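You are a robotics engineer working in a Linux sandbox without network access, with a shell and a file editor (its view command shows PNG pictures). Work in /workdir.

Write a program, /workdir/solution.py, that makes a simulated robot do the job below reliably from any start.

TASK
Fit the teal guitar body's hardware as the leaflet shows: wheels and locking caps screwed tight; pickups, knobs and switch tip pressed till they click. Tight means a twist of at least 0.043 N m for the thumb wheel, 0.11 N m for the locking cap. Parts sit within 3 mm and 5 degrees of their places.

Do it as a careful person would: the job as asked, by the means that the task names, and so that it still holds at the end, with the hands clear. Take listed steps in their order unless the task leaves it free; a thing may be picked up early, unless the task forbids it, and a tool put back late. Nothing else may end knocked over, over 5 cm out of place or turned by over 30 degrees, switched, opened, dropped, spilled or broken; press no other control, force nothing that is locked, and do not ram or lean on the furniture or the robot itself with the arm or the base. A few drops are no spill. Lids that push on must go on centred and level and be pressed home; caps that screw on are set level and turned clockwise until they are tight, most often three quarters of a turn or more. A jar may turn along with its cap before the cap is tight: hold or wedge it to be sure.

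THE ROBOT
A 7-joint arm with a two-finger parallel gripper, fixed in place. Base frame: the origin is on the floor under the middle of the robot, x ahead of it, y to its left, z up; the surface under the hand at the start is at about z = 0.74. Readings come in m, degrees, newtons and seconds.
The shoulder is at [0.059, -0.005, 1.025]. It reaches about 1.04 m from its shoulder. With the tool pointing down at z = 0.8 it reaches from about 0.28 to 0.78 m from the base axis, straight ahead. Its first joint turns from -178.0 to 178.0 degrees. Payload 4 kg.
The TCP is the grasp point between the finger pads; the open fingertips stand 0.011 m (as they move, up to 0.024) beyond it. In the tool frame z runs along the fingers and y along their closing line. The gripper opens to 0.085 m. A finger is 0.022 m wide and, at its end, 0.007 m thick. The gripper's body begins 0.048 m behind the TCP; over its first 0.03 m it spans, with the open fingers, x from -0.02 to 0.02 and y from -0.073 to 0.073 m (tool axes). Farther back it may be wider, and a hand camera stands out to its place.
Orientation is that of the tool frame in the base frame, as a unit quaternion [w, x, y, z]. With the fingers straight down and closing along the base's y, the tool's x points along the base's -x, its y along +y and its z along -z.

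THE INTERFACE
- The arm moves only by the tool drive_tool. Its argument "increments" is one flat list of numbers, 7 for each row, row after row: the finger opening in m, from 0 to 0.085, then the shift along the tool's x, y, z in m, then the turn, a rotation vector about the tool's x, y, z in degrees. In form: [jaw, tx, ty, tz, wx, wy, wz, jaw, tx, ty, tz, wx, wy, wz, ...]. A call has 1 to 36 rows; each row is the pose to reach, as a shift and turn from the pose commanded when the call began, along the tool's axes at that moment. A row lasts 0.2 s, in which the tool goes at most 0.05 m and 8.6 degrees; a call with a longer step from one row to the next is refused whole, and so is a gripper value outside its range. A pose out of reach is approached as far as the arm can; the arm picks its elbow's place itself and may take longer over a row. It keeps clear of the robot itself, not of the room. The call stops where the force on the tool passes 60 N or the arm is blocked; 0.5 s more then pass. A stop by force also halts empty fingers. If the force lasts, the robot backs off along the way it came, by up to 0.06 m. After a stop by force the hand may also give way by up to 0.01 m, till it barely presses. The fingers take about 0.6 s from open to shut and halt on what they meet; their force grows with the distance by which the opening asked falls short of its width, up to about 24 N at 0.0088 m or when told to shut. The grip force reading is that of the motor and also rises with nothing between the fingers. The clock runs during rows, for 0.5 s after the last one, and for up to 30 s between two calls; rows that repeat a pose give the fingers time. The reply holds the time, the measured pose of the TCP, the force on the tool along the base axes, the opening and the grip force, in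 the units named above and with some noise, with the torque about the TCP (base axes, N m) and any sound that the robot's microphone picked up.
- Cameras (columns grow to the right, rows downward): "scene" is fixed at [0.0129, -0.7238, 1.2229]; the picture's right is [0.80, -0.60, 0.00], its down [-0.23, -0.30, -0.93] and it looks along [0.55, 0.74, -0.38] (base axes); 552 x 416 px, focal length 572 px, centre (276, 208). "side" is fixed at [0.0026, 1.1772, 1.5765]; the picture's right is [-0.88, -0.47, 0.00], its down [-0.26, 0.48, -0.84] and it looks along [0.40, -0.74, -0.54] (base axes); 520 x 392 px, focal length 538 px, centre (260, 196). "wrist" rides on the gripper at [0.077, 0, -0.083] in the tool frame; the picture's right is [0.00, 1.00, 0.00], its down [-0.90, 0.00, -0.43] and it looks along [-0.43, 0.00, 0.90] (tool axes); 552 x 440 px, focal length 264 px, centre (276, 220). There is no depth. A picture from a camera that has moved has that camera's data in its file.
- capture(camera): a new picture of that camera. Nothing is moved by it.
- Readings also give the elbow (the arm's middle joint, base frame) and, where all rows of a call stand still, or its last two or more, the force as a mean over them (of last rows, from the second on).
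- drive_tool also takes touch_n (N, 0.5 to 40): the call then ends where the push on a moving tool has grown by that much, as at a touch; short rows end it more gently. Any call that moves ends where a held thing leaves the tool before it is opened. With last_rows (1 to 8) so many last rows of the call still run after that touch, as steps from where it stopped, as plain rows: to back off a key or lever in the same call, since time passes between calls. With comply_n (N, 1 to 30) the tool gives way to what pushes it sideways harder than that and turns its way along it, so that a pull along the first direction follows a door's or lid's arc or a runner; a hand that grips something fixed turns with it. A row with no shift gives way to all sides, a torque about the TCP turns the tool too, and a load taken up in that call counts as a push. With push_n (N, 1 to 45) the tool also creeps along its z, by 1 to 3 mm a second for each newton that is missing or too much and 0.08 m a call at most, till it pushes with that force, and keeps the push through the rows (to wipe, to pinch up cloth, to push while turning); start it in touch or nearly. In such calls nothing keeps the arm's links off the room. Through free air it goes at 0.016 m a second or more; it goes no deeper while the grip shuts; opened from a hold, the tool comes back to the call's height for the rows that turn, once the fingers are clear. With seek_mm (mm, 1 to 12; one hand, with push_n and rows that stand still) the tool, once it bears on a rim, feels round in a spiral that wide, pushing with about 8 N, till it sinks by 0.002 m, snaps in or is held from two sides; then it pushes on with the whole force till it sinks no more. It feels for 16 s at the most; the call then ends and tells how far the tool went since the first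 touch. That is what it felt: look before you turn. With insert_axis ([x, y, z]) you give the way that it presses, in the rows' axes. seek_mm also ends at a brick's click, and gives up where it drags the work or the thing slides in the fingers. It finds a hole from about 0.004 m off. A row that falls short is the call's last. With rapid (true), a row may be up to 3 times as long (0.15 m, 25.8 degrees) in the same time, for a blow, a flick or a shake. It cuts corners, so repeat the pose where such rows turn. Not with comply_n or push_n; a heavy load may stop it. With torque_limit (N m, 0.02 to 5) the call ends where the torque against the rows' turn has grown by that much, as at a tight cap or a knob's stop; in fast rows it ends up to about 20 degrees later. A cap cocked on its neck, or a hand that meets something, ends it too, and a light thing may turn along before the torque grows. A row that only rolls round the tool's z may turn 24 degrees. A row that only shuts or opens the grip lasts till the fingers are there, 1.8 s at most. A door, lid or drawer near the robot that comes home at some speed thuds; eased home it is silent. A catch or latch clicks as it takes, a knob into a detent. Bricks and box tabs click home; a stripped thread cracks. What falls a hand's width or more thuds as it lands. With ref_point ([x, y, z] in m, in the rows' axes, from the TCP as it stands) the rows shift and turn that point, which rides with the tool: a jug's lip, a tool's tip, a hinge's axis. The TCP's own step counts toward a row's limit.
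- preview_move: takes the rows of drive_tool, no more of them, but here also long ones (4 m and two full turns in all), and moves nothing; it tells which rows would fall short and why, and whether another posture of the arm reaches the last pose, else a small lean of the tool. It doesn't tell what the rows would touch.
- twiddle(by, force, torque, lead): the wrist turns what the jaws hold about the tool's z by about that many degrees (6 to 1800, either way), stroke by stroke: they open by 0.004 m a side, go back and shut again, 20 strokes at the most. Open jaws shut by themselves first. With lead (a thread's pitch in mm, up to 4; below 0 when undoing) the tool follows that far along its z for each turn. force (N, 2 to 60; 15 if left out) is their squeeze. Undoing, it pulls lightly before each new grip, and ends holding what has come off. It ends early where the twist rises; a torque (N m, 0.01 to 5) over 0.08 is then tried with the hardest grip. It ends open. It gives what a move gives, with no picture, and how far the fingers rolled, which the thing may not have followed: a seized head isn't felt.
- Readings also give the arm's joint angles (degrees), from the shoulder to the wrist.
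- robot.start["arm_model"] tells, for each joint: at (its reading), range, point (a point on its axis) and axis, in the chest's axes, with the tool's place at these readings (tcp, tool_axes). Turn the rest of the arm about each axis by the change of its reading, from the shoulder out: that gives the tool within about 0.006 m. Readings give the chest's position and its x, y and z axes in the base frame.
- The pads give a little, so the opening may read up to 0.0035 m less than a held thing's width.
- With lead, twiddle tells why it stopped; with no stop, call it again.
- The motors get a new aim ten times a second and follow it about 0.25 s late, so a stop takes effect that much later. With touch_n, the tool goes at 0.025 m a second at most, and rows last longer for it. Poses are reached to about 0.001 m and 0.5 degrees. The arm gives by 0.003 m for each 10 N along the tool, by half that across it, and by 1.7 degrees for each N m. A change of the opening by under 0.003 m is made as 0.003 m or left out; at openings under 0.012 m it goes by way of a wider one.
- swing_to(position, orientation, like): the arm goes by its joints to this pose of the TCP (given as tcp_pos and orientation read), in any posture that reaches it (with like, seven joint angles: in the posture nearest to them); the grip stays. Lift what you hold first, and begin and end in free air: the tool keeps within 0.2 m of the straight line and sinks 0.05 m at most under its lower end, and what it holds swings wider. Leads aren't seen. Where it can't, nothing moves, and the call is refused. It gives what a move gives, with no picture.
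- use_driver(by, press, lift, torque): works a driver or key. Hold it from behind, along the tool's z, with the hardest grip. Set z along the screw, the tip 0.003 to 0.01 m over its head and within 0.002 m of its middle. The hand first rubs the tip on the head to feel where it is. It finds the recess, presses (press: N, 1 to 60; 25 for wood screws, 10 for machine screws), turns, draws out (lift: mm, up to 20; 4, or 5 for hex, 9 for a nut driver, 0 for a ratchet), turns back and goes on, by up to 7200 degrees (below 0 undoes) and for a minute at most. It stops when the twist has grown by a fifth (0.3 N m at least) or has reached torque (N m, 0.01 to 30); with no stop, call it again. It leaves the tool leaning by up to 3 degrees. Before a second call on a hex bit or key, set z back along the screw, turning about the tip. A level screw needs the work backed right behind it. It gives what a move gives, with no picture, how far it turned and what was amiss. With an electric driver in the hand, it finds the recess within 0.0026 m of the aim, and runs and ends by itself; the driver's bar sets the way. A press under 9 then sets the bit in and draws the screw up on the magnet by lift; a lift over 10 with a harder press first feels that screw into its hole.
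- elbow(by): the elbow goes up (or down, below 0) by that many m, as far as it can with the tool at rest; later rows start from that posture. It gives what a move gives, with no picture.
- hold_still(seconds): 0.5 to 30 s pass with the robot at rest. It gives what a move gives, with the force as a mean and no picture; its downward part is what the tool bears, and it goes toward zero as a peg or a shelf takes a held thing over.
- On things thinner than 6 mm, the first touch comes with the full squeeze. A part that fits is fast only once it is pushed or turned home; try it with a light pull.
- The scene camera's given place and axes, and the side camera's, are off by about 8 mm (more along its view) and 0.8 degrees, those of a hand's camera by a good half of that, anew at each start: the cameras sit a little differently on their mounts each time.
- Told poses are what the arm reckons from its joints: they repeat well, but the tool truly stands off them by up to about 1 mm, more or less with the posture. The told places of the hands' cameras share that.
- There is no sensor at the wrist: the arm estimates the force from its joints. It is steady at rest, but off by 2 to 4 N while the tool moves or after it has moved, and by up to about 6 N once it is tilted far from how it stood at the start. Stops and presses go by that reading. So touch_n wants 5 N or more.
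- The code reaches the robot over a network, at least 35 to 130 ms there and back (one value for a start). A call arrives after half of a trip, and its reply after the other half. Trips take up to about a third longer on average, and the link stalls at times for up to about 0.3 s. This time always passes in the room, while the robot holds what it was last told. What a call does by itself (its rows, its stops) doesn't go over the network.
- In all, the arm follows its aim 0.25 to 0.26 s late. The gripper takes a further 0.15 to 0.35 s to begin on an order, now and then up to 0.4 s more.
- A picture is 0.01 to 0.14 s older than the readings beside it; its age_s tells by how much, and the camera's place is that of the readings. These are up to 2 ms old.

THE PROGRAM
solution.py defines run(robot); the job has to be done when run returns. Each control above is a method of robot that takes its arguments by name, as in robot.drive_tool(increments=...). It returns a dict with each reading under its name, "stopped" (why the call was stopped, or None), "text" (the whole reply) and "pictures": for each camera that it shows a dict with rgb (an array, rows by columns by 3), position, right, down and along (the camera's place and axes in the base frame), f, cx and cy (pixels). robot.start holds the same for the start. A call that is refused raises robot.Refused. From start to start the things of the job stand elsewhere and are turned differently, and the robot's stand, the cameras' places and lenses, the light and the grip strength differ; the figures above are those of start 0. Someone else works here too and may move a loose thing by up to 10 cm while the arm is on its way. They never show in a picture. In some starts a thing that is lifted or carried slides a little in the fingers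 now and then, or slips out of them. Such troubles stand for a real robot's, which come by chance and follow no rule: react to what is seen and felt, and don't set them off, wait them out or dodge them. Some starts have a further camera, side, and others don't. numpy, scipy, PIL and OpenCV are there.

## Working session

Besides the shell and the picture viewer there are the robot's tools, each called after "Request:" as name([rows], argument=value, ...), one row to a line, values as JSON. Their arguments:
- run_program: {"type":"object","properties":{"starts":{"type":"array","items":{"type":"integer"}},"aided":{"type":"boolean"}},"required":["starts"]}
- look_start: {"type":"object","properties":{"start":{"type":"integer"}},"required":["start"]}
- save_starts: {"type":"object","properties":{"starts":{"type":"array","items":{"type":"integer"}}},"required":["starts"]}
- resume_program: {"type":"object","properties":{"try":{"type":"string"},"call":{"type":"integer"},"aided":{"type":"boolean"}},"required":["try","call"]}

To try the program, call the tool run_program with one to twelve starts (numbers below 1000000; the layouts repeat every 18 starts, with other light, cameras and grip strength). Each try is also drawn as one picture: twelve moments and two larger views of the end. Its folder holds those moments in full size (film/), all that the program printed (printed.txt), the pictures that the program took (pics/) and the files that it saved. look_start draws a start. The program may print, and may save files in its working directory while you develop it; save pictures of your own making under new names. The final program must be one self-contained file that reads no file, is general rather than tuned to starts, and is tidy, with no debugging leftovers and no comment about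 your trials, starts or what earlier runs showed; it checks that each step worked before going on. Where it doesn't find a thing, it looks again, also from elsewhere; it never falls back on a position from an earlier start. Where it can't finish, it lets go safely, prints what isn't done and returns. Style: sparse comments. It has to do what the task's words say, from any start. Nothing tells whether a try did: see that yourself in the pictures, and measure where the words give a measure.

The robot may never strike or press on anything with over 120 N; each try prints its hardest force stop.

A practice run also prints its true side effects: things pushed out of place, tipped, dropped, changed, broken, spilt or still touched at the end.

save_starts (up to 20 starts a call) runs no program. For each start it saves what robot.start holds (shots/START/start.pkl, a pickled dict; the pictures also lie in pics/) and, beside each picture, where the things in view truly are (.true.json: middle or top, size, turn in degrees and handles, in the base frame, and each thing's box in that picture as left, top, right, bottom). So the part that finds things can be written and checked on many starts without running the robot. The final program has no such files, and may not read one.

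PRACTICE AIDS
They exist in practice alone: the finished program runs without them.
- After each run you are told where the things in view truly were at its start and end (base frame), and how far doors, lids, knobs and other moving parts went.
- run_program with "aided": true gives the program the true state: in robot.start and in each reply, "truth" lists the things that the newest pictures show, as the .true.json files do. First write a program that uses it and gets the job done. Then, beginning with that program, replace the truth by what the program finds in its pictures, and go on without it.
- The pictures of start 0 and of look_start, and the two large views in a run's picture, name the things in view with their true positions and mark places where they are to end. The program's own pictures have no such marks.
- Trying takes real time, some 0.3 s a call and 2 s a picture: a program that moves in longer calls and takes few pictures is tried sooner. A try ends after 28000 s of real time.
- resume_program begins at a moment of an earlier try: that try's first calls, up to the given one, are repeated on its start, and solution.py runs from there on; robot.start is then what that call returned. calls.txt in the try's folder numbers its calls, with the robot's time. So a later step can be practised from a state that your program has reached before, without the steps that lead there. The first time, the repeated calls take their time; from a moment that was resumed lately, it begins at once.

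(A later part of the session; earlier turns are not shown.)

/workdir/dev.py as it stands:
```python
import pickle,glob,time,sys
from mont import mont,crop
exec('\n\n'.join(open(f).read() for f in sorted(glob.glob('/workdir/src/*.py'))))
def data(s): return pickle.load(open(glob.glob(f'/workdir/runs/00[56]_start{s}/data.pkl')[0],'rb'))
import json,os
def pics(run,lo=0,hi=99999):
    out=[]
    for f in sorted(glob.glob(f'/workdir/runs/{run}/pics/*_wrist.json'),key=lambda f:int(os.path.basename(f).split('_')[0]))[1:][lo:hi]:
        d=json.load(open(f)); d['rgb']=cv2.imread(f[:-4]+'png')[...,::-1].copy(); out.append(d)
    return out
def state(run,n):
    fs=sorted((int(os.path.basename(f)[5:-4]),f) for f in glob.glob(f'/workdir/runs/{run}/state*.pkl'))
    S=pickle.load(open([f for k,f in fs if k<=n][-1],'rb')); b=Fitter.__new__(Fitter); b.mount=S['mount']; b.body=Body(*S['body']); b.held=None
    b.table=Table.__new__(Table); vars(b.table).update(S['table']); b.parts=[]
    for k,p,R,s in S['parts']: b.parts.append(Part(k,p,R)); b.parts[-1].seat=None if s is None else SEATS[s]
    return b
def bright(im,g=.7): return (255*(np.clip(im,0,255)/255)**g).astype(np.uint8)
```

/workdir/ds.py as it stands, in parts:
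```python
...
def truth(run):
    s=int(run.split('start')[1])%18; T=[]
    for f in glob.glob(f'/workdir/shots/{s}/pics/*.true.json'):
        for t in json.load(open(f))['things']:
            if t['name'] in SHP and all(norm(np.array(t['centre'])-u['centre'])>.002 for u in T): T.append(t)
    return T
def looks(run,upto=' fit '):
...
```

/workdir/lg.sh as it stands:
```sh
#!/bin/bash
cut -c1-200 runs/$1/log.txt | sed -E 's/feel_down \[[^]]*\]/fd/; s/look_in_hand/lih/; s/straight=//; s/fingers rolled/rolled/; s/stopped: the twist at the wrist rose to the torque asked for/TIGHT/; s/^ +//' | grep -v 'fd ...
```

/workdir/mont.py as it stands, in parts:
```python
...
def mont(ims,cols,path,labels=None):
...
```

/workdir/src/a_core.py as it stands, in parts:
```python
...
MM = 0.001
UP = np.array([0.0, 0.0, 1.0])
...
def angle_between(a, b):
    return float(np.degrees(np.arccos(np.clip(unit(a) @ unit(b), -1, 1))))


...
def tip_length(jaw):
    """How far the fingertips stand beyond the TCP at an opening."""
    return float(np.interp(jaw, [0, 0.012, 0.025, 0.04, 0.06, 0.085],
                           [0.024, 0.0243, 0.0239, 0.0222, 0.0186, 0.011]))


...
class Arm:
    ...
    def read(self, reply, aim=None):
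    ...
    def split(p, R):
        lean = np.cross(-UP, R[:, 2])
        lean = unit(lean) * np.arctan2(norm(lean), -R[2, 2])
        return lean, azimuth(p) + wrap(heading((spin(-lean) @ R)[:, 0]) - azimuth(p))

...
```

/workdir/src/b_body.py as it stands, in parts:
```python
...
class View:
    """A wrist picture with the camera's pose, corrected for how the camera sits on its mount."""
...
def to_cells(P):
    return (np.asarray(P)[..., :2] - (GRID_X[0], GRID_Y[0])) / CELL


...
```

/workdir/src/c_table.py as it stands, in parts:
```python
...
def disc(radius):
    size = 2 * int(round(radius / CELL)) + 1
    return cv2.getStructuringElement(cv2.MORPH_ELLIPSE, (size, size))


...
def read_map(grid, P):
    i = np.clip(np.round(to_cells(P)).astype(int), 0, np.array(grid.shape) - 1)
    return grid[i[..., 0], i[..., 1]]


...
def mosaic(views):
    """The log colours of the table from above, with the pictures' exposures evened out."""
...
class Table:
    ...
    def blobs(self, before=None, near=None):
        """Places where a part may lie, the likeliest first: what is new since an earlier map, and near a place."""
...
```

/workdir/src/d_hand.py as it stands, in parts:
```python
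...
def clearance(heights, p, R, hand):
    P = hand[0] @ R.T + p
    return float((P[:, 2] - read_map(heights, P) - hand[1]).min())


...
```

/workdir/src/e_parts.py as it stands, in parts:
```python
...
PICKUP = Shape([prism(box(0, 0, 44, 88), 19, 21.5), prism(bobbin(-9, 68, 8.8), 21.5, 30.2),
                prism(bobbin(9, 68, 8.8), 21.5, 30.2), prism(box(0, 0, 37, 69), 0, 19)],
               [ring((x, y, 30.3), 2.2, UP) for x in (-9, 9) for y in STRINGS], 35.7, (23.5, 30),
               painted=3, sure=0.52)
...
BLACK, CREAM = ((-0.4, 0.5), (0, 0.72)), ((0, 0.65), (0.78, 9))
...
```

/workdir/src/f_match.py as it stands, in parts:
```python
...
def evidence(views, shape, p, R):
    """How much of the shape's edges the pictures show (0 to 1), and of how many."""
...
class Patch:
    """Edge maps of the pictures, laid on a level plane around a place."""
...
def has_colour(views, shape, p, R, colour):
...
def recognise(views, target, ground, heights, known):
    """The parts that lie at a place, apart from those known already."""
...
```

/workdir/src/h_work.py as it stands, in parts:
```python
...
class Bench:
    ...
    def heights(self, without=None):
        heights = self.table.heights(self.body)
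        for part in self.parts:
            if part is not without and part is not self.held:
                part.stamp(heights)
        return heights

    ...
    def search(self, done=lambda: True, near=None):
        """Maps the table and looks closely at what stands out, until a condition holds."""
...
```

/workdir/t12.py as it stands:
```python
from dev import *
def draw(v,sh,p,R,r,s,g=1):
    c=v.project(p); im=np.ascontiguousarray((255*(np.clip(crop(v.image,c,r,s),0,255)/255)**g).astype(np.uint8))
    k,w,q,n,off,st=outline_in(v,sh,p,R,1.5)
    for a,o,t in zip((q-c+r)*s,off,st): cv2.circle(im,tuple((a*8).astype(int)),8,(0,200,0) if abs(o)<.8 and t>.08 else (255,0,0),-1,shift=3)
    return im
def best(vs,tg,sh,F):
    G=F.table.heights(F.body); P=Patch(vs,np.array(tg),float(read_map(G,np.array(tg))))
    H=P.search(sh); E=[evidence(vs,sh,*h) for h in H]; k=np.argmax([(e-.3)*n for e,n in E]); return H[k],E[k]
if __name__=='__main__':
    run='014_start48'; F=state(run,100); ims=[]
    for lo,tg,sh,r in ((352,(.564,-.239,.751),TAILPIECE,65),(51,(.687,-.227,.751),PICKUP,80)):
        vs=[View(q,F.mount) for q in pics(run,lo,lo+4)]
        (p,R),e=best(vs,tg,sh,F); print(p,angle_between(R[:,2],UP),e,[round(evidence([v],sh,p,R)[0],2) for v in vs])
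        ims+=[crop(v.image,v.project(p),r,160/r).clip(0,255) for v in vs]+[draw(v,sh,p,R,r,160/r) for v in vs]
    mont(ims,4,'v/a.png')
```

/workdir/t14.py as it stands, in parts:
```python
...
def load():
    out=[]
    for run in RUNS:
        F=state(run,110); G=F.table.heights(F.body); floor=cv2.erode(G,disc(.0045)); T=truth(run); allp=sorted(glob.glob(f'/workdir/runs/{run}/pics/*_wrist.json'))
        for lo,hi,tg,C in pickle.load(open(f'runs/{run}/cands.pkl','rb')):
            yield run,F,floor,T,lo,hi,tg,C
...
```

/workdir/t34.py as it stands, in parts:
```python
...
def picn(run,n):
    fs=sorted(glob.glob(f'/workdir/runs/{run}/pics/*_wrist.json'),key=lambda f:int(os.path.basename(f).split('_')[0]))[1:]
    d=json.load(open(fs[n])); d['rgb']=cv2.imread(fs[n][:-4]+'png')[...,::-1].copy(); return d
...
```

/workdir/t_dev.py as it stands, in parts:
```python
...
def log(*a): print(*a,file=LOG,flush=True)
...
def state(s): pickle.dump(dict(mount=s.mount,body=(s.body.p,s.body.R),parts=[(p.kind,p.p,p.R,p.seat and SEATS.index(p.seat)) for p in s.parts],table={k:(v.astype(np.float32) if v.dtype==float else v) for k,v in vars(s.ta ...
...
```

```bash
cd /workdir && python3 - <<'E'
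import pickle,numpy as np
S=pickle.load(open('seq.pkl','rb'))
for s in S:
    if s['kind']=='switch tip' and s['P']: print(s['run'],s['ok'],' '.join('(%.1f %.1f %.1f)'%tuple(p) for p in s['P']))
for kind in ('thumb wheel','saddle bridge','stop tailpiece','locking cap','pickup','knob'):
    print(kind,'succ h',np.sort([s['P'][-1][2] for s in S if kind in s['kind'] and s['ok'] and s['P']]).tolist()[::3], '\n   fail h',np.percentile([p[2] for s in S if kind in s['kind'] for p in s['P'][:-1]],[0,5,25,50,75,95,100]).round(1))
E
grep -h -A14 "set_on \[switch" runs/017_start6[349]/log.txt | cut -c1-170 | head -60
```

```text
011_start35 True (0.9 -0.8 18.4) (0.6 -0.6 19.1) (-0.9 1.3 19.2) (0.6 -0.6 18.8) (-0.1 -0.6 19.6) (-0.1 -0.5 16.0)
014_start36 True (-0.1 0.6 16.7) (0.5 -1.1 18.7) (-0.1 0.4 16.6) (0.3 0.2 17.2) (0.2 0.1 16.6) (-1.4 -1.4 17.9) (-0.8 0.5 16.1)
014_start37 True (0.4 -0.9 15.5)
014_start40 True (-0.3 -0.6 15.2)
014_start52 True (-0.3 0.6 15.3)
017_start56 True (-0.2 -0.2 15.7)
017_start57 True (-0.3 0.1 17.5) (1.3 -0.4 16.7) (-0.2 0.3 15.9)
017_start60 True (-0.2 0.7 18.1) (-0.2 0.7 17.7) (0.2 0.5 17.2) (-0.4 -2.1 17.7) (0.2 0.7 17.6) (-0.3 -1.4 17.5) (-0.4 0.1 18.0) (-0.2 0.4 17.0) (1.0 -1.5 17.2) (-0.3 1.0 16.5) (1.9 -1.5 17.1) (0.2 0.5 16.0)
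017_start61 True (0.1 -0.1 15.2)
017_start62 True (0.1 0.2 15.2)
017_start63 True (-0.3 1.1 16.9) (0.2 1.2 16.1)
017_start64 True (-0.4 0.3 16.1)
017_start66 True (-0.3 0.5 17.1) (-0.2 0.4 18.3) (1.7 -0.5 17.8) (0.4 0.4 17.0) (-0.3 -2.2 18.0) (0.2 0.5 15.4)
017_start68 True (-0.1 0.1 15.2)
017_start69 True (0.1 -0.2 16.2) (-0.1 -0.2 16.2) (-0.2 -0.5 16.3) (-0.1 -0.0 17.9) (-0.5 -0.2 18.0) (1.6 0.9 17.7) (0.1 -0.1 17.9) (1.9 -0.6 17.6) (-1.6 -0.3 18.0) (-0.2 -0.1 17.8) (-0.3 -0.0 17.2) (1.9 -0.2 17.6) (-0.4 -0.1 15.7)
thumb wheel succ h [3.6, 4.0, 4.2, 4.3, 4.3, 4.4, 4.5, 4.7, 4.8, 4.8, 4.9, 5.0, 5.0, 5.1, 5.5] 
   fail h [17.1 18.3 19.  19.4 19.9 20.4 20.8]
saddle bridge succ h [9.3, 9.9, 10.0, 10.4, 10.6, 10.7, 11.0] 
   fail h [18.  18.6 19.2 19.8 20.6 21.  21.1]
stop tailpiece succ h [2.6, 3.5, 3.7, 3.8, 4.0, 5.2, 13.5] 
   fail h [20.7 21.  21.7 22.4 22.8 23.2 23.4]
locking cap succ h [17.9, 18.1, 18.1, 18.3, 18.4, 18.7, 18.7, 18.8, 18.9, 19.0, 19.1, 19.2, 21.3] 
   fail h [21.4 21.5 21.7 22.  22.7 23.3 23.4]
pickup succ h [-17.1, -17.0, -16.7, -16.6, -16.4, -16.2, -16.1, -16.0, -15.9, -15.7, -15.5, -15.4, -8.3] 
   fail h [-2.4 -1.7 -0.9 -0.6  0.1  0.9  1. ]
knob succ h [2.0, 2.2, 2.4, 2.6, 2.6, 2.7, 2.8, 2.9, 3.0, 3.1, 3.1, 3.2, 3.2, 3.3, 3.3, 3.4, 3.4, 3.4, 3.5, 3.6, 3.7, 3.8, 3.9, 4.0, 4.9] 
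   fail h [ 7.2  8.3  9.2  9.5  9.8 10.5 11.2]
  c1090 p202 set_on [switch tip 154,84]
    c1090 p202 look_in_hand  -> (V 0.0004 0.5592) 
    c1093 p203 look_in_hand  -> (V 0.0007 0.7760) 
    c1096 p204 feel_down [0.6781, -0.3225, 0.8205] -> 0.0052 tool xy [-0.3  1.1] h 16.9 F[-1.1, -2.2, 0.4]
    c1099 p204 feel_down [0.6784, -0.3225, 0.8205] -> 0.0044 tool xy [0.2 1.2] h 16.1 F[-1.3, -1.4, 2.4]
      ! drive_tool 18 [0.6775, -0.3237, 0.816] 0.0115 [-4.1, 0.9, 10.2] ['heard: snap']
  c1103 p204 height_on [switch tip 154,84] -> 0.0085 (0.6196 [0.1, -0.2, 0.7] 2.1288)
c1115 p208 rise  -> None 
END 1117 208 1961.8 1880
--
  c880 p222 set_on [switch tip 154,84]
    c880 p222 look_in_hand  -> (V -0.0001 0.8336) 
    c883 p223 look_in_hand  -> (V 0.0003 0.8532) 
    c886 p224 feel_down [0.6793, -0.223, 0.8213] -> 0.0044 tool xy [-0.4  0.3] h 16.1 F[-1.1, 0.3, 1.2]
      ! drive_tool 18 [0.679, -0.2233, 0.8171] 0.0116 [-6.5, 1.1, 12.0] ['heard: snap']
      body True 0.85 [-1.3 -0.6 -0.7]
  c890 p224 height_on [switch tip 154,84] -> 0.0085 (0.7025 [-0.0, 0.0, 0.7] 0.9188)
c902 p228 rise  -> None 
END 904 228 1680.2 1599
--
  c1845 p508 set_on [switch tip 154,84]
    c1845 p508 look_in_hand  -> (V -0.0000 0.7506) 
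    c1848 p509 look_in_hand  -> (V -0.0004 0.8609) 
    c1851 p510 feel_down [0.5627, -0.1791, 0.8209] -> 0.0045 tool xy [ 0.1 -0.2] h 16.2 F[-0.1, -0.7, 4.4]
    c1854 p510 feel_down [0.5617, -0.1788, 0.8209] -> 0.0045 tool xy [-0.1 -0.2] h 16.2 F[0.6, 0.0, 2.3]
    c1857 p510 feel_down [0.5617, -0.1791, 0.8209] -> 0.0046 tool xy [-0.2 -0.5] h 16.3 F[1.9, -1.0, 1.7]
    c1860 p510 feel_down [0.5617, -0.1793, 0.8209] -> 0.0062 tool xy [-0.1 -0. ] h 17.9 F[3.8, 1.0, 3.8]
    c1863 p510 feel_down [0.5637, -0.1796, 0.8209] -> 0.0063 tool xy [-0.5 -0.2] h 18.0 F[1.3, 2.0, 0.6]
    c1866 p510 feel_down [0.5637, -0.1796, 0.8209] -> 0.0060 tool xy [1.6 0.9] h 17.7 F[0.3, 0.5, 0.5]
    c1869 p510 feel_down [0.5639, -0.1791, 0.8209] -> 0.0062 tool xy [ 0.1 -0.1] h 17.9 F[0.7, -0.2, 0.3]
    c1872 p510 feel_down [0.5639, -0.1791, 0.8209] -> 0.0059 tool xy [ 1.9 -0.6] h 17.6 F[1.8, -0.5, 1.0]
    c1875 p510 feel_down [0.5614, -0.1788, 0.8209] -> 0.0063 tool xy [-1.6 -0.3] h 18.0 F[1.2, 0.2, 0.5]
    c1878 p510 feel_down [0.5617, -0.1798, 0.8209] -> 0.0061 tool xy [-0.2 -0.1] h 17.8 F[-0.5, 0.6, 2.0]
    c1881 p510 feel_down [0.5637, -0.1791, 0.8209] -> 0.0055 tool xy [-0.3 -0. ] h 17.2 F[0.9, -1.4, -0.2]
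    c1884 p510 feel_down [0.5637, -0.1791, 0.8209] -> 0.0059 tool xy [ 1.9 -0.2] h 17.6 F[1.5, 1.1, 0.3]
```

```bash
cd /workdir && for r in 61 69 57; do echo == $r; ./lg.sh 017_start$r | grep -n "map_table\|search\| fit \|look_at" | grep -v "> ()" | cut -c1-150 | head -32; done; python3 - <<'E'
from ds import *
for r in (61,69,57):
    print(r,[(t['name'][:6],np.round(t['centre'],3).tolist()) for t in truth(f'017_start{r}')])
E
```

```text
== 61
1:c0 p0 search _
4:c0 p0 map_table  -> None (None, '[0.5139, 0.0517, 0.7804]', [-0.2, 1.0, -2.5, -10.4, 0.6, -6.0])
5:c78 p25 look_at [0.3525, -0.401, 0.751] 0.0000 -> (<locking cap [0.3546, -0.4011, 0.7461] T0 s0.68>) 
6:c90 p29 look_at [0.4065, 0.3865, 0.751] 0.0000 -> (<tone knob [0.4069, 0.3906, 0.7549] T0 s0.77>) 
7:c102 p33 look_at [0.5295, -0.3185, 0.751] 0.0000 -> (<locking cap [0.5331, -0.3167, 0.7551] T0 s0.84>) 
8:c114 p37 look_at [0.324, -0.248, 0.751] 0.0000 -> (<volume knob [0.3224, -0.2459, 0.7458] T0 s0.81>) 
9:c126 p41 look_at [0.4845, -0.2855, 0.751] 0.0000 -> (<stop tailpiece [0.4231, -0.243, 0.7538] T0 s0.76> <switch tip [0.4845, -0.2868, 0.7541] T88 s0
10:c150 p49 look_at [0.5895, 0.5185, 0.751] 0.0000 -> (<black pickup [0.5666, 0.4825, 0.755] T0 s0.68>) 
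11:c162 p53 look_at [0.4095, 0.4375, 0.751] 0.0000 -> (<tone knob [0.4073, 0.4444, 0.746] T0 s0.77>) 
12:c174 p57 look_at [0.408, 0.3325, 0.751] 0.0000 -> (<thumb wheel [0.4049, 0.3325, 0.7522] T0 s0.88>) 
13:c186 p61 look_at [0.4665, 0.361, 0.751] 0.0000 -> (<thumb wheel [0.4709, 0.3643, 0.7522] T0 s0.84>) 
14:c198 p65 look_at [0.6735, 0.358, 0.751] 0.0000 -> (<saddle bridge [0.6854, 0.3385, 0.7455] T0 s0.73>) 
16:c222 p73 look_at [0.3165, 0.061, 0.751] 0.0000 -> (<volume knob [0.3197, 0.0632, 0.7458] T0 s0.81>) 
23:c307 p101 map_table  -> None (None, '[0.5139, 0.0517, 0.7804]', [-0.2, 1.0, -2.5, -10.4, 0.6, -6.0])
33:c461 p151 map_table  -> None (None, '[0.5139, 0.0517, 0.7804]', [-0.2, 1.0, -2.5, -10.4, 0.6, -6.0])
49:c688 p225 map_table  -> None (None, '[0.5139, 0.0517, 0.7804]', [-0.2, 1.0, -2.5, -10.4, 0.6, -6.0])
90:c1229 p404 fit [thumb wheel -48,37]
111:c1283 p411 fit [thumb wheel -48,-37]
123:c1317 p418 fit [saddle bridge -48,0]
134:c1352 p425 fit [stop tailpiece -96,0]
145:c1381 p432 fit [locking cap -96,41]
158:c1417 p439 fit [locking cap -96,-41]
172:c1454 p446 fit [black pickup 0,0]
182:c1484 p453 fit [cream pickup 92,0]
184:c1484 p453 search _
186:c1484 p453 map_table  -> None (None, '[0.514, 0.0523, 0.7807]', [-0.2, 1.0, -2.5, -10.4, 0.6, -6.0])
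192:c1595 p489 look_at [0.7245, -0.371, 0.751] 0.0000 -> (<cream pickup [0.6723, -0.3231, 0.7549] T0 s0.70>) 
200:c1622 p496 look_at [0.4392, -0.4318, 0.7543] -> (<cream pickup [0.4379, -0.4318, 0.7547] T0 s0.66>) 
209:c1662 p507 fit [volume knob -38,-90]
236:c1738 p514 fit [volume knob -70,-130]
241:c1748 p515 look_at [0.4386, 0.3245, 0.7549] -> (<volume knob [0.4388, 0.3242, 0.7549] T0 s0.80>) 
258:c1812 p526 fit [tone knob -100,-87]
== 69
1:c0 p0 search _
3:c0 p0 map_table  -> None (None, '[0.4755, -0.0273, 0.7814]', [-0.2, 1.6, 3.9, -0.7, -1.6, 2.0])
4:c78 p25 look_at [0.384, 0.457, 0.751] 0.0000 -> (<thumb wheel [0.3848, 0.4579, 0.7437] T0 s0.89>) 
5:c90 p29 look_at [0.396, -0.4595, 0.751] 0.0000 -> (<locking cap [0.3965, -0.4599, 0.7468] T0 s0.79>) 
6:c103 p33 look_at [0.288, 0.2515, 0.751] 0.0000 -> (<saddle bridge [0.273, 0.274, 0.7465] T0 s0.84>) 
7:c115 p37 look_at [0.4815, -0.365, 0.751] 0.0000 -> (<locking cap [0.4818, -0.3653, 0.7558] T0 s0.87>) 
8:c127 p41 look_at [0.402, -0.3725, 0.751] 0.0000 -> (<switch tip [0.4025, -0.3721, 0.7548] T90 s0.77>) 
9:c151 p49 look_at [0.3315, 0.403, 0.751] 0.0000 -> (<tone knob [0.3322, 0.4134, 0.7468] T0 s0.82>) 
10:c163 p53 look_at [0.3555, 0.3565, 0.751] 0.0000 -> (<tone knob [0.3552, 0.3634, 0.7556] T0 s0.80>) 
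11:c175 p57 look_at [0.3975, 0.298, 0.751] 0.0000 -> (<thumb wheel [0.4036, 0.2953, 0.7528] T0 s0.89>) 
12:c187 p61 look_at [0.585, -0.302, 0.751] 0.0000 -> (<cream pickup [0.612, -0.3331, 0.7557] T0 s0.71>) 
13:c199 p65 look_at [0.282, -0.2915, 0.751] 0.0000 -> (<volume knob [0.2768, -0.299, 0.7468] T0 s0.83>) 
14:c211 p69 look_at [0.333, -0.2885, 0.751] 0.0000 -> (<stop tailpiece [0.3721, -0.2908, 0.7547] T0 s0.78>) 
15:c223 p73 look_at [0.6675, 0.2515, 0.751] 0.0000 -> (<black pickup [0.6266, 0.2383, 0.7557] T0 s0.73>) 
23:c307 p101 map_table  -> None (None, '[0.4755, -0.0273, 0.7814]', [-0.2, 1.6, 3.9, -0.7, -1.6, 2.0])
33:c461 p151 map_table  -> None (None, '[0.4755, -0.0273, 0.7814]', [-0.2, 1.6, 3.9, -0.7, -1.6, 2.0])
49:c681 p223 map_table  -> None (None, '[0.4755, -0.0273, 0.7814]', [-0.2, 1.6, 3.9, -0.7, -1.6, 2.0])
87:c1188 p391 look_at [0.303, -0.3995, 0.751] 0.0500 -> (<volume knob [0.307, -0.4036, 0.7519] T30 s0.79>) 
88:c1212 p399 fit [thumb wheel -48,37]
102:c1251 p406 fit [thumb wheel -48,-37]
114:c1285 p413 fit [saddle bridge -48,0]
124:c1302 p416 look_at [0.4918, 0.2984, 0.7555] -> (<saddle bridge [0.4905, 0.2979, 0.7552] T0 s0.83>) 
131:c1341 p427 fit [stop tailpiece -96,0]
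140:c1370 p434 fit [locking cap -96,41]
153:c1406 p441 fit [locking cap -96,-41]
165:c1440 p448 fit [black pickup 0,0]
174:c1468 p455 fit [cream pickup 92,0]
183:c1496 p462 fit [volume knob -38,-90]
196:c1535 p469 fit [volume knob -70,-130]
201:c1545 p470 look_at [0.3303, -0.4678, 0.747] -> (<volume knob [0.3294, -0.4675, 0.7468] T0 s0.87>) 
233:c1645 p477 look_at [0.4733, 0.2802, 0.7562] -> (<volume knob [0.4731, 0.2809, 0.7559] T0 s0.83>) 
264:c1754 p488 fit [tone knob -100,-87]
== 57
1:c0 p0 search _
3:c0 p0 map_table  -> None (None, '[0.515, 0.0846, 0.7812]', [4.6, -1.1, -2.0, -7.1, 10.8, -10.1])
4:c78 p25 look_at [0.681, 0.367, 0.751] 0.0000 -> (<thumb wheel [0.6848, 0.3671, 0.743] T0 s0.91>) 
5:c90 p29 look_at [0.399, 0.43, 0.751] 0.0000 -> (<tone knob [0.3974, 0.4366, 0.7552] T0 s0.80>) 
6:c102 p33 look_at [0.681, -0.2765, 0.751] 0.0000 -> (<volume knob [0.6891, -0.2711, 0.7462] T0 s0.86>) 
7:c114 p37 look_at [0.402, 0.3625, 0.751] 0.0000 -> (<saddle bridge [0.4391, 0.3635, 0.7546] T0 s0.79>) 
8:c126 p41 look_at [0.516, -0.1895, 0.751] 0.0000 -> (<switch tip [0.5156, -0.1886, 0.7543] T89 s0.86>) 
9:c150 p49 look_at [0.4635, -0.269, 0.751] 0.0000 -> (<locking cap [0.4614, -0.2685, 0.7552] T0 s0.87>) 
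10:c162 p53 look_at [0.4485, 0.499, 0.751] 0.0000 -> (<tone knob [0.4485, 0.5025, 0.7462] T0 s0.82>) 
11:c174 p57 look_at [0.603, -0.236, 0.751] 0.0000 -> (<locking cap [0.6003, -0.2376, 0.7552] T0 s0.89>) 
12:c186 p61 look_at [0.579, 0.5065, 0.751] 0.0000 -> (<black pickup [0.6126, 0.5382, 0.7551] T0 s0.71>) 
14:c210 p69 look_at [0.447, -0.3275, 0.751] 0.0000 -> (<cream pickup [0.4066, -0.3412, 0.755] T0 s0.74>) 
15:c222 p73 look_at [0.384, -0.1895, 0.751] 0.0000 -> (<stop tailpiece [0.4236, -0.1913, 0.7543] T0 s0.78>) 
17:c246 p81 look_at [0.48, 0.412, 0.751] 0.0000 -> (<thumb wheel [0.4804, 0.4063, 0.7524] T0 s0.90>) 
23:c306 p101 map_table  -> None (None, '[0.515, 0.0846, 0.7812]', [4.6, -1.1, -2.0, -7.1, 10.8, -10.1])
26:c387 p127 look_at [0.3135, -0.1325, 0.751] 0.0000 -> (<volume knob [0.314, -0.1369, 0.7467] T0 s0.74>) 
27:c399 p131 fit [thumb wheel -48,37]
41:c438 p138 fit [thumb wheel -48,-37]
46:c448 p139 look_at [0.5911, 0.3793, 0.752] -> (<thumb wheel [0.5915, 0.3789, 0.7522] T0 s0.88>) 
57:c494 p150 fit [saddle bridge -48,0]
66:c523 p157 fit [stop tailpiece -96,0]
75:c552 p164 fit [locking cap -96,41]
89:c591 p171 fit [locking cap -96,-41]
101:c625 p178 fit [black pickup 0,0]
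106:c635 p179 look_at [0.5646, 0.3886, 0.7646] -> (<black pickup [0.5651, 0.3875, 0.7642] T0 s0.75>) 
114:c675 p190 fit [cream pickup 92,0]
123:c703 p197 fit [volume knob -38,-90]
144:c766 p204 fit [volume knob -70,-130]
149:c776 p205 look_at [0.3842, -0.4314, 0.7464] -> (<volume knob [0.3842, -0.4313, 0.7463] T0 s0.77>) 
175:c871 p216 fit [tone knob -100,-87]
201:c946 p223 fit [tone knob -134,-121]
219:c997 p230 fit [switch tip 154,84]
61 [('saddle', [0.685, 0.339, 0.746]), ('stop t', [0.423, -0.241, 0.755]), ('thumb ', [0.404, 0.333, 0.753]), ('lockin', [0.533, -0.315, 0.756]), ('thumb ', [0.47, 0.365, 0.753]), ('lockin', [0.355, -0.399, 0.747]), ('guitar', [0.673, -0.321, 0.755]), ('guitar', [0.566, 0.483, 0.755]), ('volume', [0.322, -0.244, 0.747]), ('volume', [0.319, 0.064, 0.747]), ('tone k', [0.406, 0.445, 0.747]), ('tone k', [0.406, 0.391, 0.756]), ('switch', [0.484, -0.285, 0.755])]
69 [('saddle', [0.274, 0.274, 0.746]), ('stop t', [0.373, -0.291, 0.755]), ('thumb ', [0.386, 0.458, 0.744]), ('lockin', [0.483, -0.365, 0.756]), ('thumb ', [0.404, 0.295, 0.753]), ('lockin', [0.397, -0.46, 0.747]), ('guitar', [0.613, -0.333, 0.755]), ('guitar', [0.627, 0.238, 0.755]), ('volume', [0.308, -0.404, 0.752]), ('volume', [0.278, -0.299, 0.747]), ('tone k', [0.333, 0.414, 0.747]), ('tone k', [0.356, 0.364, 0.756]), ('switch', [0.404, -0.372, 0.755])]
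57 [('saddle', [0.438, 0.364, 0.755]), ('stop t', [0.423, -0.191, 0.755]), ('thumb ', [0.684, 0.368, 0.744]), ('lockin', [0.461, -0.268, 0.756]), ('thumb ', [0.479, 0.407, 0.753]), ('lockin', [0.6, -0.237, 0.756]), ('guitar', [0.407, -0.341, 0.755]), ('guitar', [0.547, 0.534, 0.755]), ('volume', [0.314, -0.137, 0.747]), ('volume', [0.689, -0.271, 0.747]), ('tone k', [0.448, 0.503, 0.747]), ('tone k', [0.397, 0.437, 0.756]), ('switch', [0.515, -0.188, 0.755])]
```

```bash
cd /workdir && export OMP_NUM_THREADS=1 OPENBLAS_NUM_THREADS=1 && cat > t35.py <<'E'
from ds import *
ims=[]
for run,tg in (('017_start61',(.673,-.321)),('017_start69',(.308,-.404))):
    print(run)
    for c,lo,hi,t,l in looks(run):
        if norm(t[:2]-tg)<.09: print('  ',l[:150].strip())
    for n in (78,400,560,800):
        F=state(run,n); B=F.table.blobs(); d=norm(B[:,:2]-tg,axis=1)
        print('   blobs',len(B),[(int(k),round(float(d[k]),3),round(float(read_map(F.table.odd,B[k])),3),int(read_map(F.table.clutter,B[k]))) for k in np.flatnonzero(d<.065)])
    F=state(run,78); i,j=to_cells(np.array(tg)).astype(int); s=np.s_[max(i-100,0):i+100,j-100:j+100]
    V=[View(q,F.mount) for q in pics(run,0,18)]
    m=np.exp(mosaic(V)); ims+=[cv2.resize(x.astype(np.float32),(500,500)).clip(0,255) for x in (m[s]*1.3,np.dstack([F.table.odd[s]*1500,F.table.clutter[s]*60.,(F.table.ground[s]-.74)*8000]))]
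mont(ims,2,'v/a.png')
E
python3 t35.py
```

```text
017_start61
   c210 p69 look_at [0.66, -0.2825, 0.751] 0.0000 -> ()
   c234 p77 look_at [0.6915, -0.2825, 0.751] 0.0000 -> ()
   c270 p89 look_at [0.6495, -0.3365, 0.751] 0.0000 -> ()
   c295 p97 look_at [0.5925, -0.3485, 0.751] 0.0000 -> ()
   c781 p255 look_at [0.663, -0.281, 0.751] 0.0500 -> ()
   c793 p259 look_at [0.6945, -0.2855, 0.751] 0.0500 -> ()
   c1012 p332 look_at [0.699, -0.3215, 0.751] 0.0500 -> ()
   blobs 195 [(16, 0.041, 0.326, 0), (18, 0.043, 0.308, 0), (21, 0.028, 0.185, 0), (26, 0.026, 0.102, 0), (57, 0.043, 0.258, 1), (87, 0.044, 0.189, 1), (88, 0.055, 0.184, 1)]
   blobs 189 [(16, 0.039, 0.319, 0), (17, 0.04, 0.295, 0), (59, 0.048, 0.248, 1), (60, 0.061, 0.062, 0), (84, 0.048, 0.207, 1), (91, 0.057, 0.188, 1)]
   blobs 210 [(13, 0.037, 0.337, 0), (16, 0.039, 0.325, 0), (58, 0.043, 0.269, 1), (95, 0.056, 0.199, 1), (102, 0.046, 0.177, 1)]
   blobs 202 [(18, 0.041, 0.321, 0), (20, 0.042, 0.279, 0), (26, 0.026, 0.099, 0), (55, 0.044, 0.259, 1), (86, 0.044, 0.202, 1), (87, 0.055, 0.189, 1)]
017_start69
   c1188 p391 look_at [0.303, -0.3995, 0.751] 0.0500 -> (<volume knob [0.307, -0.4036, 0.7519] T30 s0.79>)
   blobs 192 [(37, 0.008, 0.348, 1)]
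   blobs 201 [(45, 0.008, 0.346, 1)]
   blobs 199 [(44, 0.008, 0.341, 1)]
   blobs 197 [(37, 0.007, 0.349, 1)]
```

View /workdir/v/a.png

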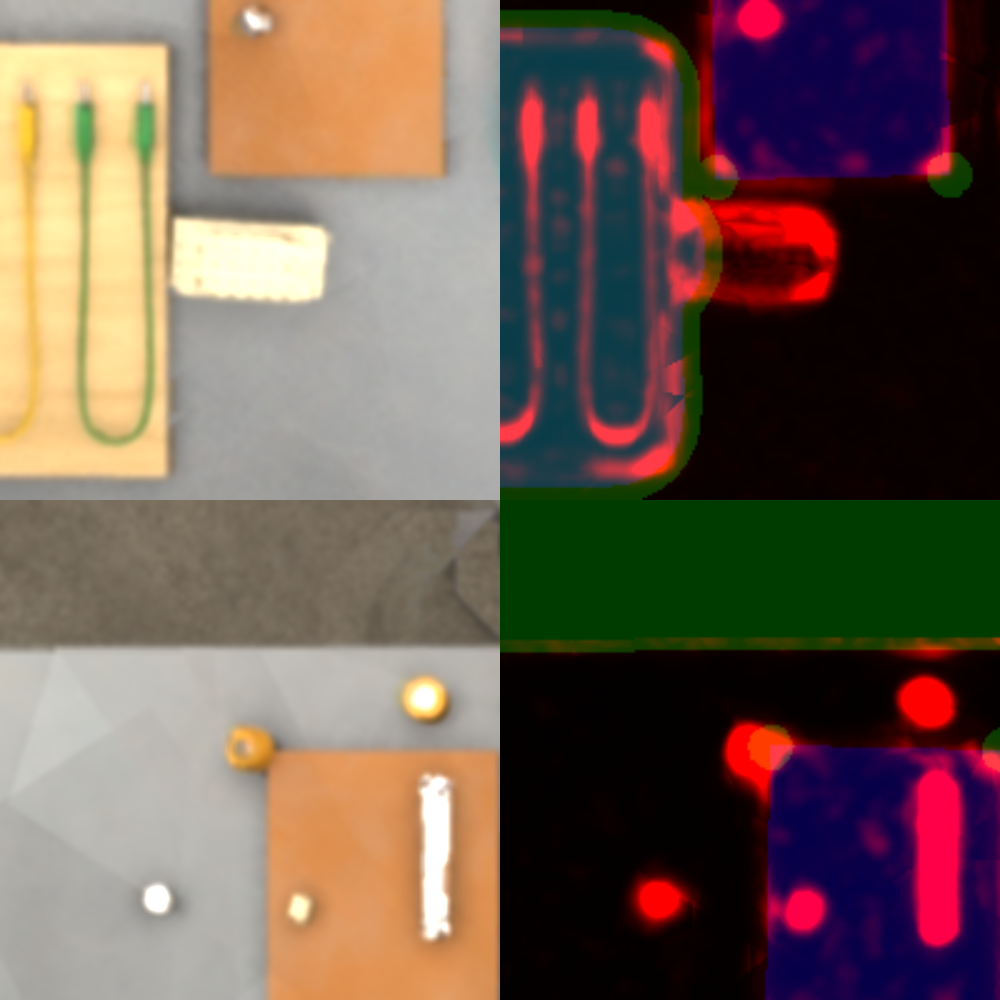

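```bash
cd /workdir && export OMP_NUM_THREADS=1 OPENBLAS_NUM_THREADS=1 && cat > t36.py <<'E'
from ds import *
from t12 import draw
run='017_start61'; F=state(run,100); G=F.table.heights(F.body); floor=cv2.erode(G,disc(.0045)); ims=[]
for lo,tg in ((69,(.66,-.2825)),(77,(.6915,-.2825)),(89,(.6495,-.3365)),(255,(.663,-.281)),(332,(.699,-.3215)),(489,(.7245,-.371))):
    vs=[View(q,F.mount) for q in pics(run,lo,lo+4)]; tg=np.r_[tg,.751]
    P=Patch(vs,tg,float(read_map(G,tg)))
    for v in vs: v.scene=floor
    H=P.search(PICKUP); E=[evidence(vs,PICKUP,*h) for h in H]; k=np.argmax([(e-.3)*n for e,n in E]); p,R=H[k]
    print(lo,p.round(4),round(angle_between(R[:,2],UP)),np.round(E[k],2),[has_colour(vs,PICKUP,p,R,c) for c in (CREAM,((-.1,.65),(.78,9)),((0,.65),(.5,9)))],[(q.kind,q.p.round(3),round(q.score,2)) for q in recognise(vs,tg,G,G,[])])
    if lo in (69,89,489): ims+=[draw(v,PICKUP,p,R,80,2) for v in vs]
mont(ims,4,'v/a.png')
E
python3 t36.py
```

```text
69 [ 0.6731 -0.3228  0.7548] 0 [  0.67 574.2 ] [True, True, True] []
77 [ 0.673  -0.3229  0.7551] 0 [  0.68 657.4 ] [True, True, True] [('cream pickup', array([ 0.674, -0.323,  0.764]), np.float64(0.45))]
89 [ 0.673  -0.3228  0.7551] 1 [  0.65 642.6 ] [True, True, True] []
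255 [ 0.673  -0.3231  0.755 ] 1 [  0.65 569.4 ] [True, True, True] []
332 [ 0.6725 -0.3233  0.7543] 0 [6.500e-01 7.474e+02] [True, True, True] []
489 [ 0.6723 -0.3231  0.7549] 1 [  0.71 599.2 ] [True, True, True] []
```

View /workdir/v/a.png

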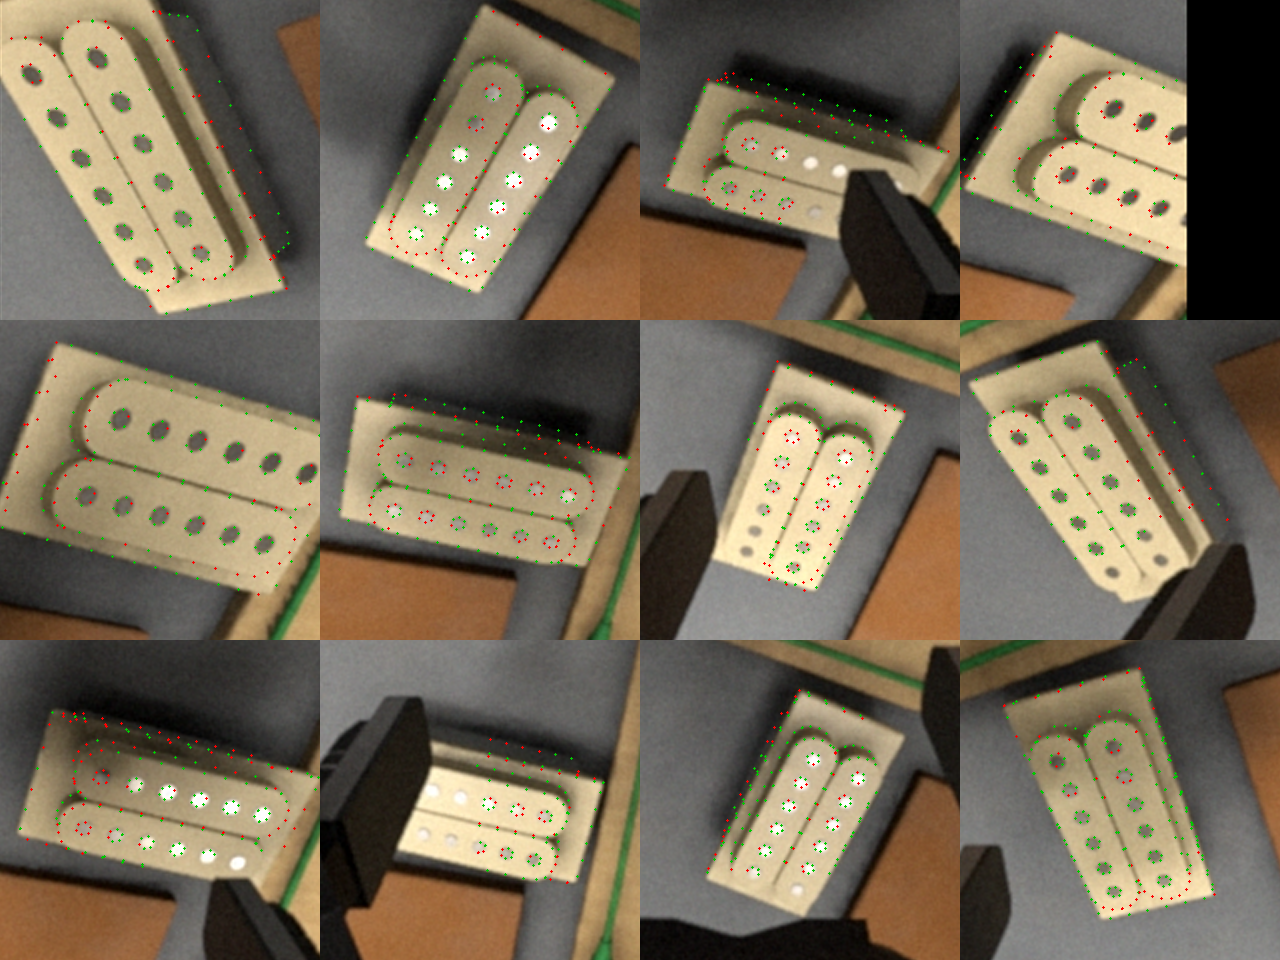

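```bash
cd /workdir && export OMP_NUM_THREADS=1 OPENBLAS_NUM_THREADS=1 && cat t10.py ed.py; cat > t37.py <<'E'
from ds import *
from t34 import picn
def hp(jaw,F,narrow):
    pts=[];tip=tip_length(jaw)/MM
    for back in np.arange(0,58,1.):
        for x in np.linspace(-11,11,12):
            th=np.interp(back,*np.array(F).T) if abs(x)<narrow+back*.12 else 7
            pts+=[(x,s*(jaw/MM/2+o),tip-back) for s in(-1,1) for o in (0,th/2,th)]
    return MM*np.array(pts),np.zeros(len(pts))
M=[[(0,7),(17,7),(18,14),(38,22),(50,33),(58,45)],[(0,7),(5,7),(5.1,12),(11,13),(35,13),(38,22),(50,33),(58,45)],[(0,7),(5,7),(5.1,12),(48,31),(58,45)]]
for run in sorted(glob.glob('runs/01[4-7]*')):
    run=run[5:]; L=open(f'runs/{run}/log.txt').read().split('\n')
    for i,l in enumerate(L):
        m=re.match(r' *c(\d+) p(\d+) pick <([a-z ]+) (\[.*?\]).*jaw(\S+) .*-> (\w+)',l)
        if not m: continue
        c=int(m[1]); fd=re.search(r'feel_down (\[.*?\]) 0.0040 7 -> (\S+)',L[i-1])
        if not fd: continue
        try: F=state(run,c)
        except: continue
        p=np.array(eval(fd[1])); v=View(picn(run,int(m[2])),F.mount); R=Rotation.from_matrix(v.told[1]@np.array([[0,1,0],[-.9,0,-.43],[-.43,0,.9]])/.9975).as_matrix()
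        me=min((q for q in F.parts if q.kind==m[3] and not q.seat),key=lambda q:norm(q.p-p),default=None)
        H=F.heights(me); cl=[clearance(H,p,R,hp(float(m[5]),f,7.5))/MM for f in M]; short=float(fd[2])/MM
        if min(cl)<-1 or short>2: print(run,c,m[3],m[6],'short %.1f'%short,np.round(cl,1))
E
python3 t37.py
```

```text
from ds import *
for run in sys.argv[1:]:
    c=int(re.search(r'c(\d+) p\d+ fit ',open(f'runs/{run}/log.txt').read()).group(1)); F=state(run,c); T=F.table; o=[]; t0=time.time()
    for part in list(F.parts):
        if part.upright: part.level()
        for rnd in range(4):
            h=F.heights(part); t1=time.time(); g=plan_grasp(part,h); t1=time.time()-t1
            if g is None: o.append(f'NONE {part.kind} {part.p.round(3)} {part.tilt:.0f}'); break
            if g.straight: o.append(f's{(g.jaw-g.width)*1e3:.0f}'); break
            busy=(T.odd>.04)|(T.clutter>0)|grown(~T.top,.04); t2=time.time()
            r=plan_rest(part.shape,g,h,busy,part.p); st=stance(part.shape,g.axes)
            o.append(f"\n  {part.kind} T{part.tilt:.0f} r{norm((part.p-SHOULDER)[:2]):.2f} tool{angle_between(g.R[:,2],-UP):.0f} w{g.width*1e3:.0f} j{g.jaw-g.width:.3f} off{(g.offset*1e3).round(1)} put{angle_between(st[0][:,2],-UP):.0f} left{st[1]:.0f} at {r and r[0].round(2)} {t1:.1f}s {time.time()-t2:.1f}s")
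            if r is None: break
            part.place(r[0]+r[1]@g.offset,r[1]@g.axes)
            if st[1]<60: part.level()
            part.p[2]=read_map(h,part.p)-(part.shape.hull@part.R[2]).min()
    print(run,' '.join(o),round(time.time()-t0,1),flush=True)
def sub(f,a,b,n=1):
    f=f if '/' in f or f.endswith('.py') else __import__('glob').glob(f'/workdir/src/{f}_*.py')[0]
    s=open(f).read(); assert s.count(a)>=1,(f,a); open(f,'w').write(s.replace(a,b) if n==0 else s.replace(a,b,n))
def cut(f,a,b,new):
    f=f if '/' in f or f.endswith('.py') else __import__('glob').glob(f'/workdir/src/{f}_*.py')[0]
    s=open(f).read(); i=s.index(a); j=s.index(b,i) if b else len(s); open(f,'w').write(s[:i]+new+s[j:])
014_start38 242 thumb wheel False short 6.8 [2.2 2.2 2.2]
015_start85 694 thumb wheel True short -0.4 [ 3.4  3.4 -1.9]
017_start121 383 saddle bridge False short 6.6 [ 1.4 -6.1 -6.1]
017_start121 401 saddle bridge False short 6.1 [ 1.6 -5.8 -5.8]
017_start121 421 saddle bridge False short 6.2 [ 1.6 -5.8 -5.8]
017_start121 439 saddle bridge False short 6.6 [ 1.3 -6.2 -6.2]
017_start121 483 saddle bridge False short 5.6 [ 1.9 -5.6 -5.6]
017_start121 501 saddle bridge False short 5.1 [ 1.1 -5.2 -5.2]
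017_start121 531 saddle bridge False short 5.0 [ 0.9 -5.4 -5.4]
017_start121 560 saddle bridge False short 5.9 [ 1.9 -5.6 -5.6]
```

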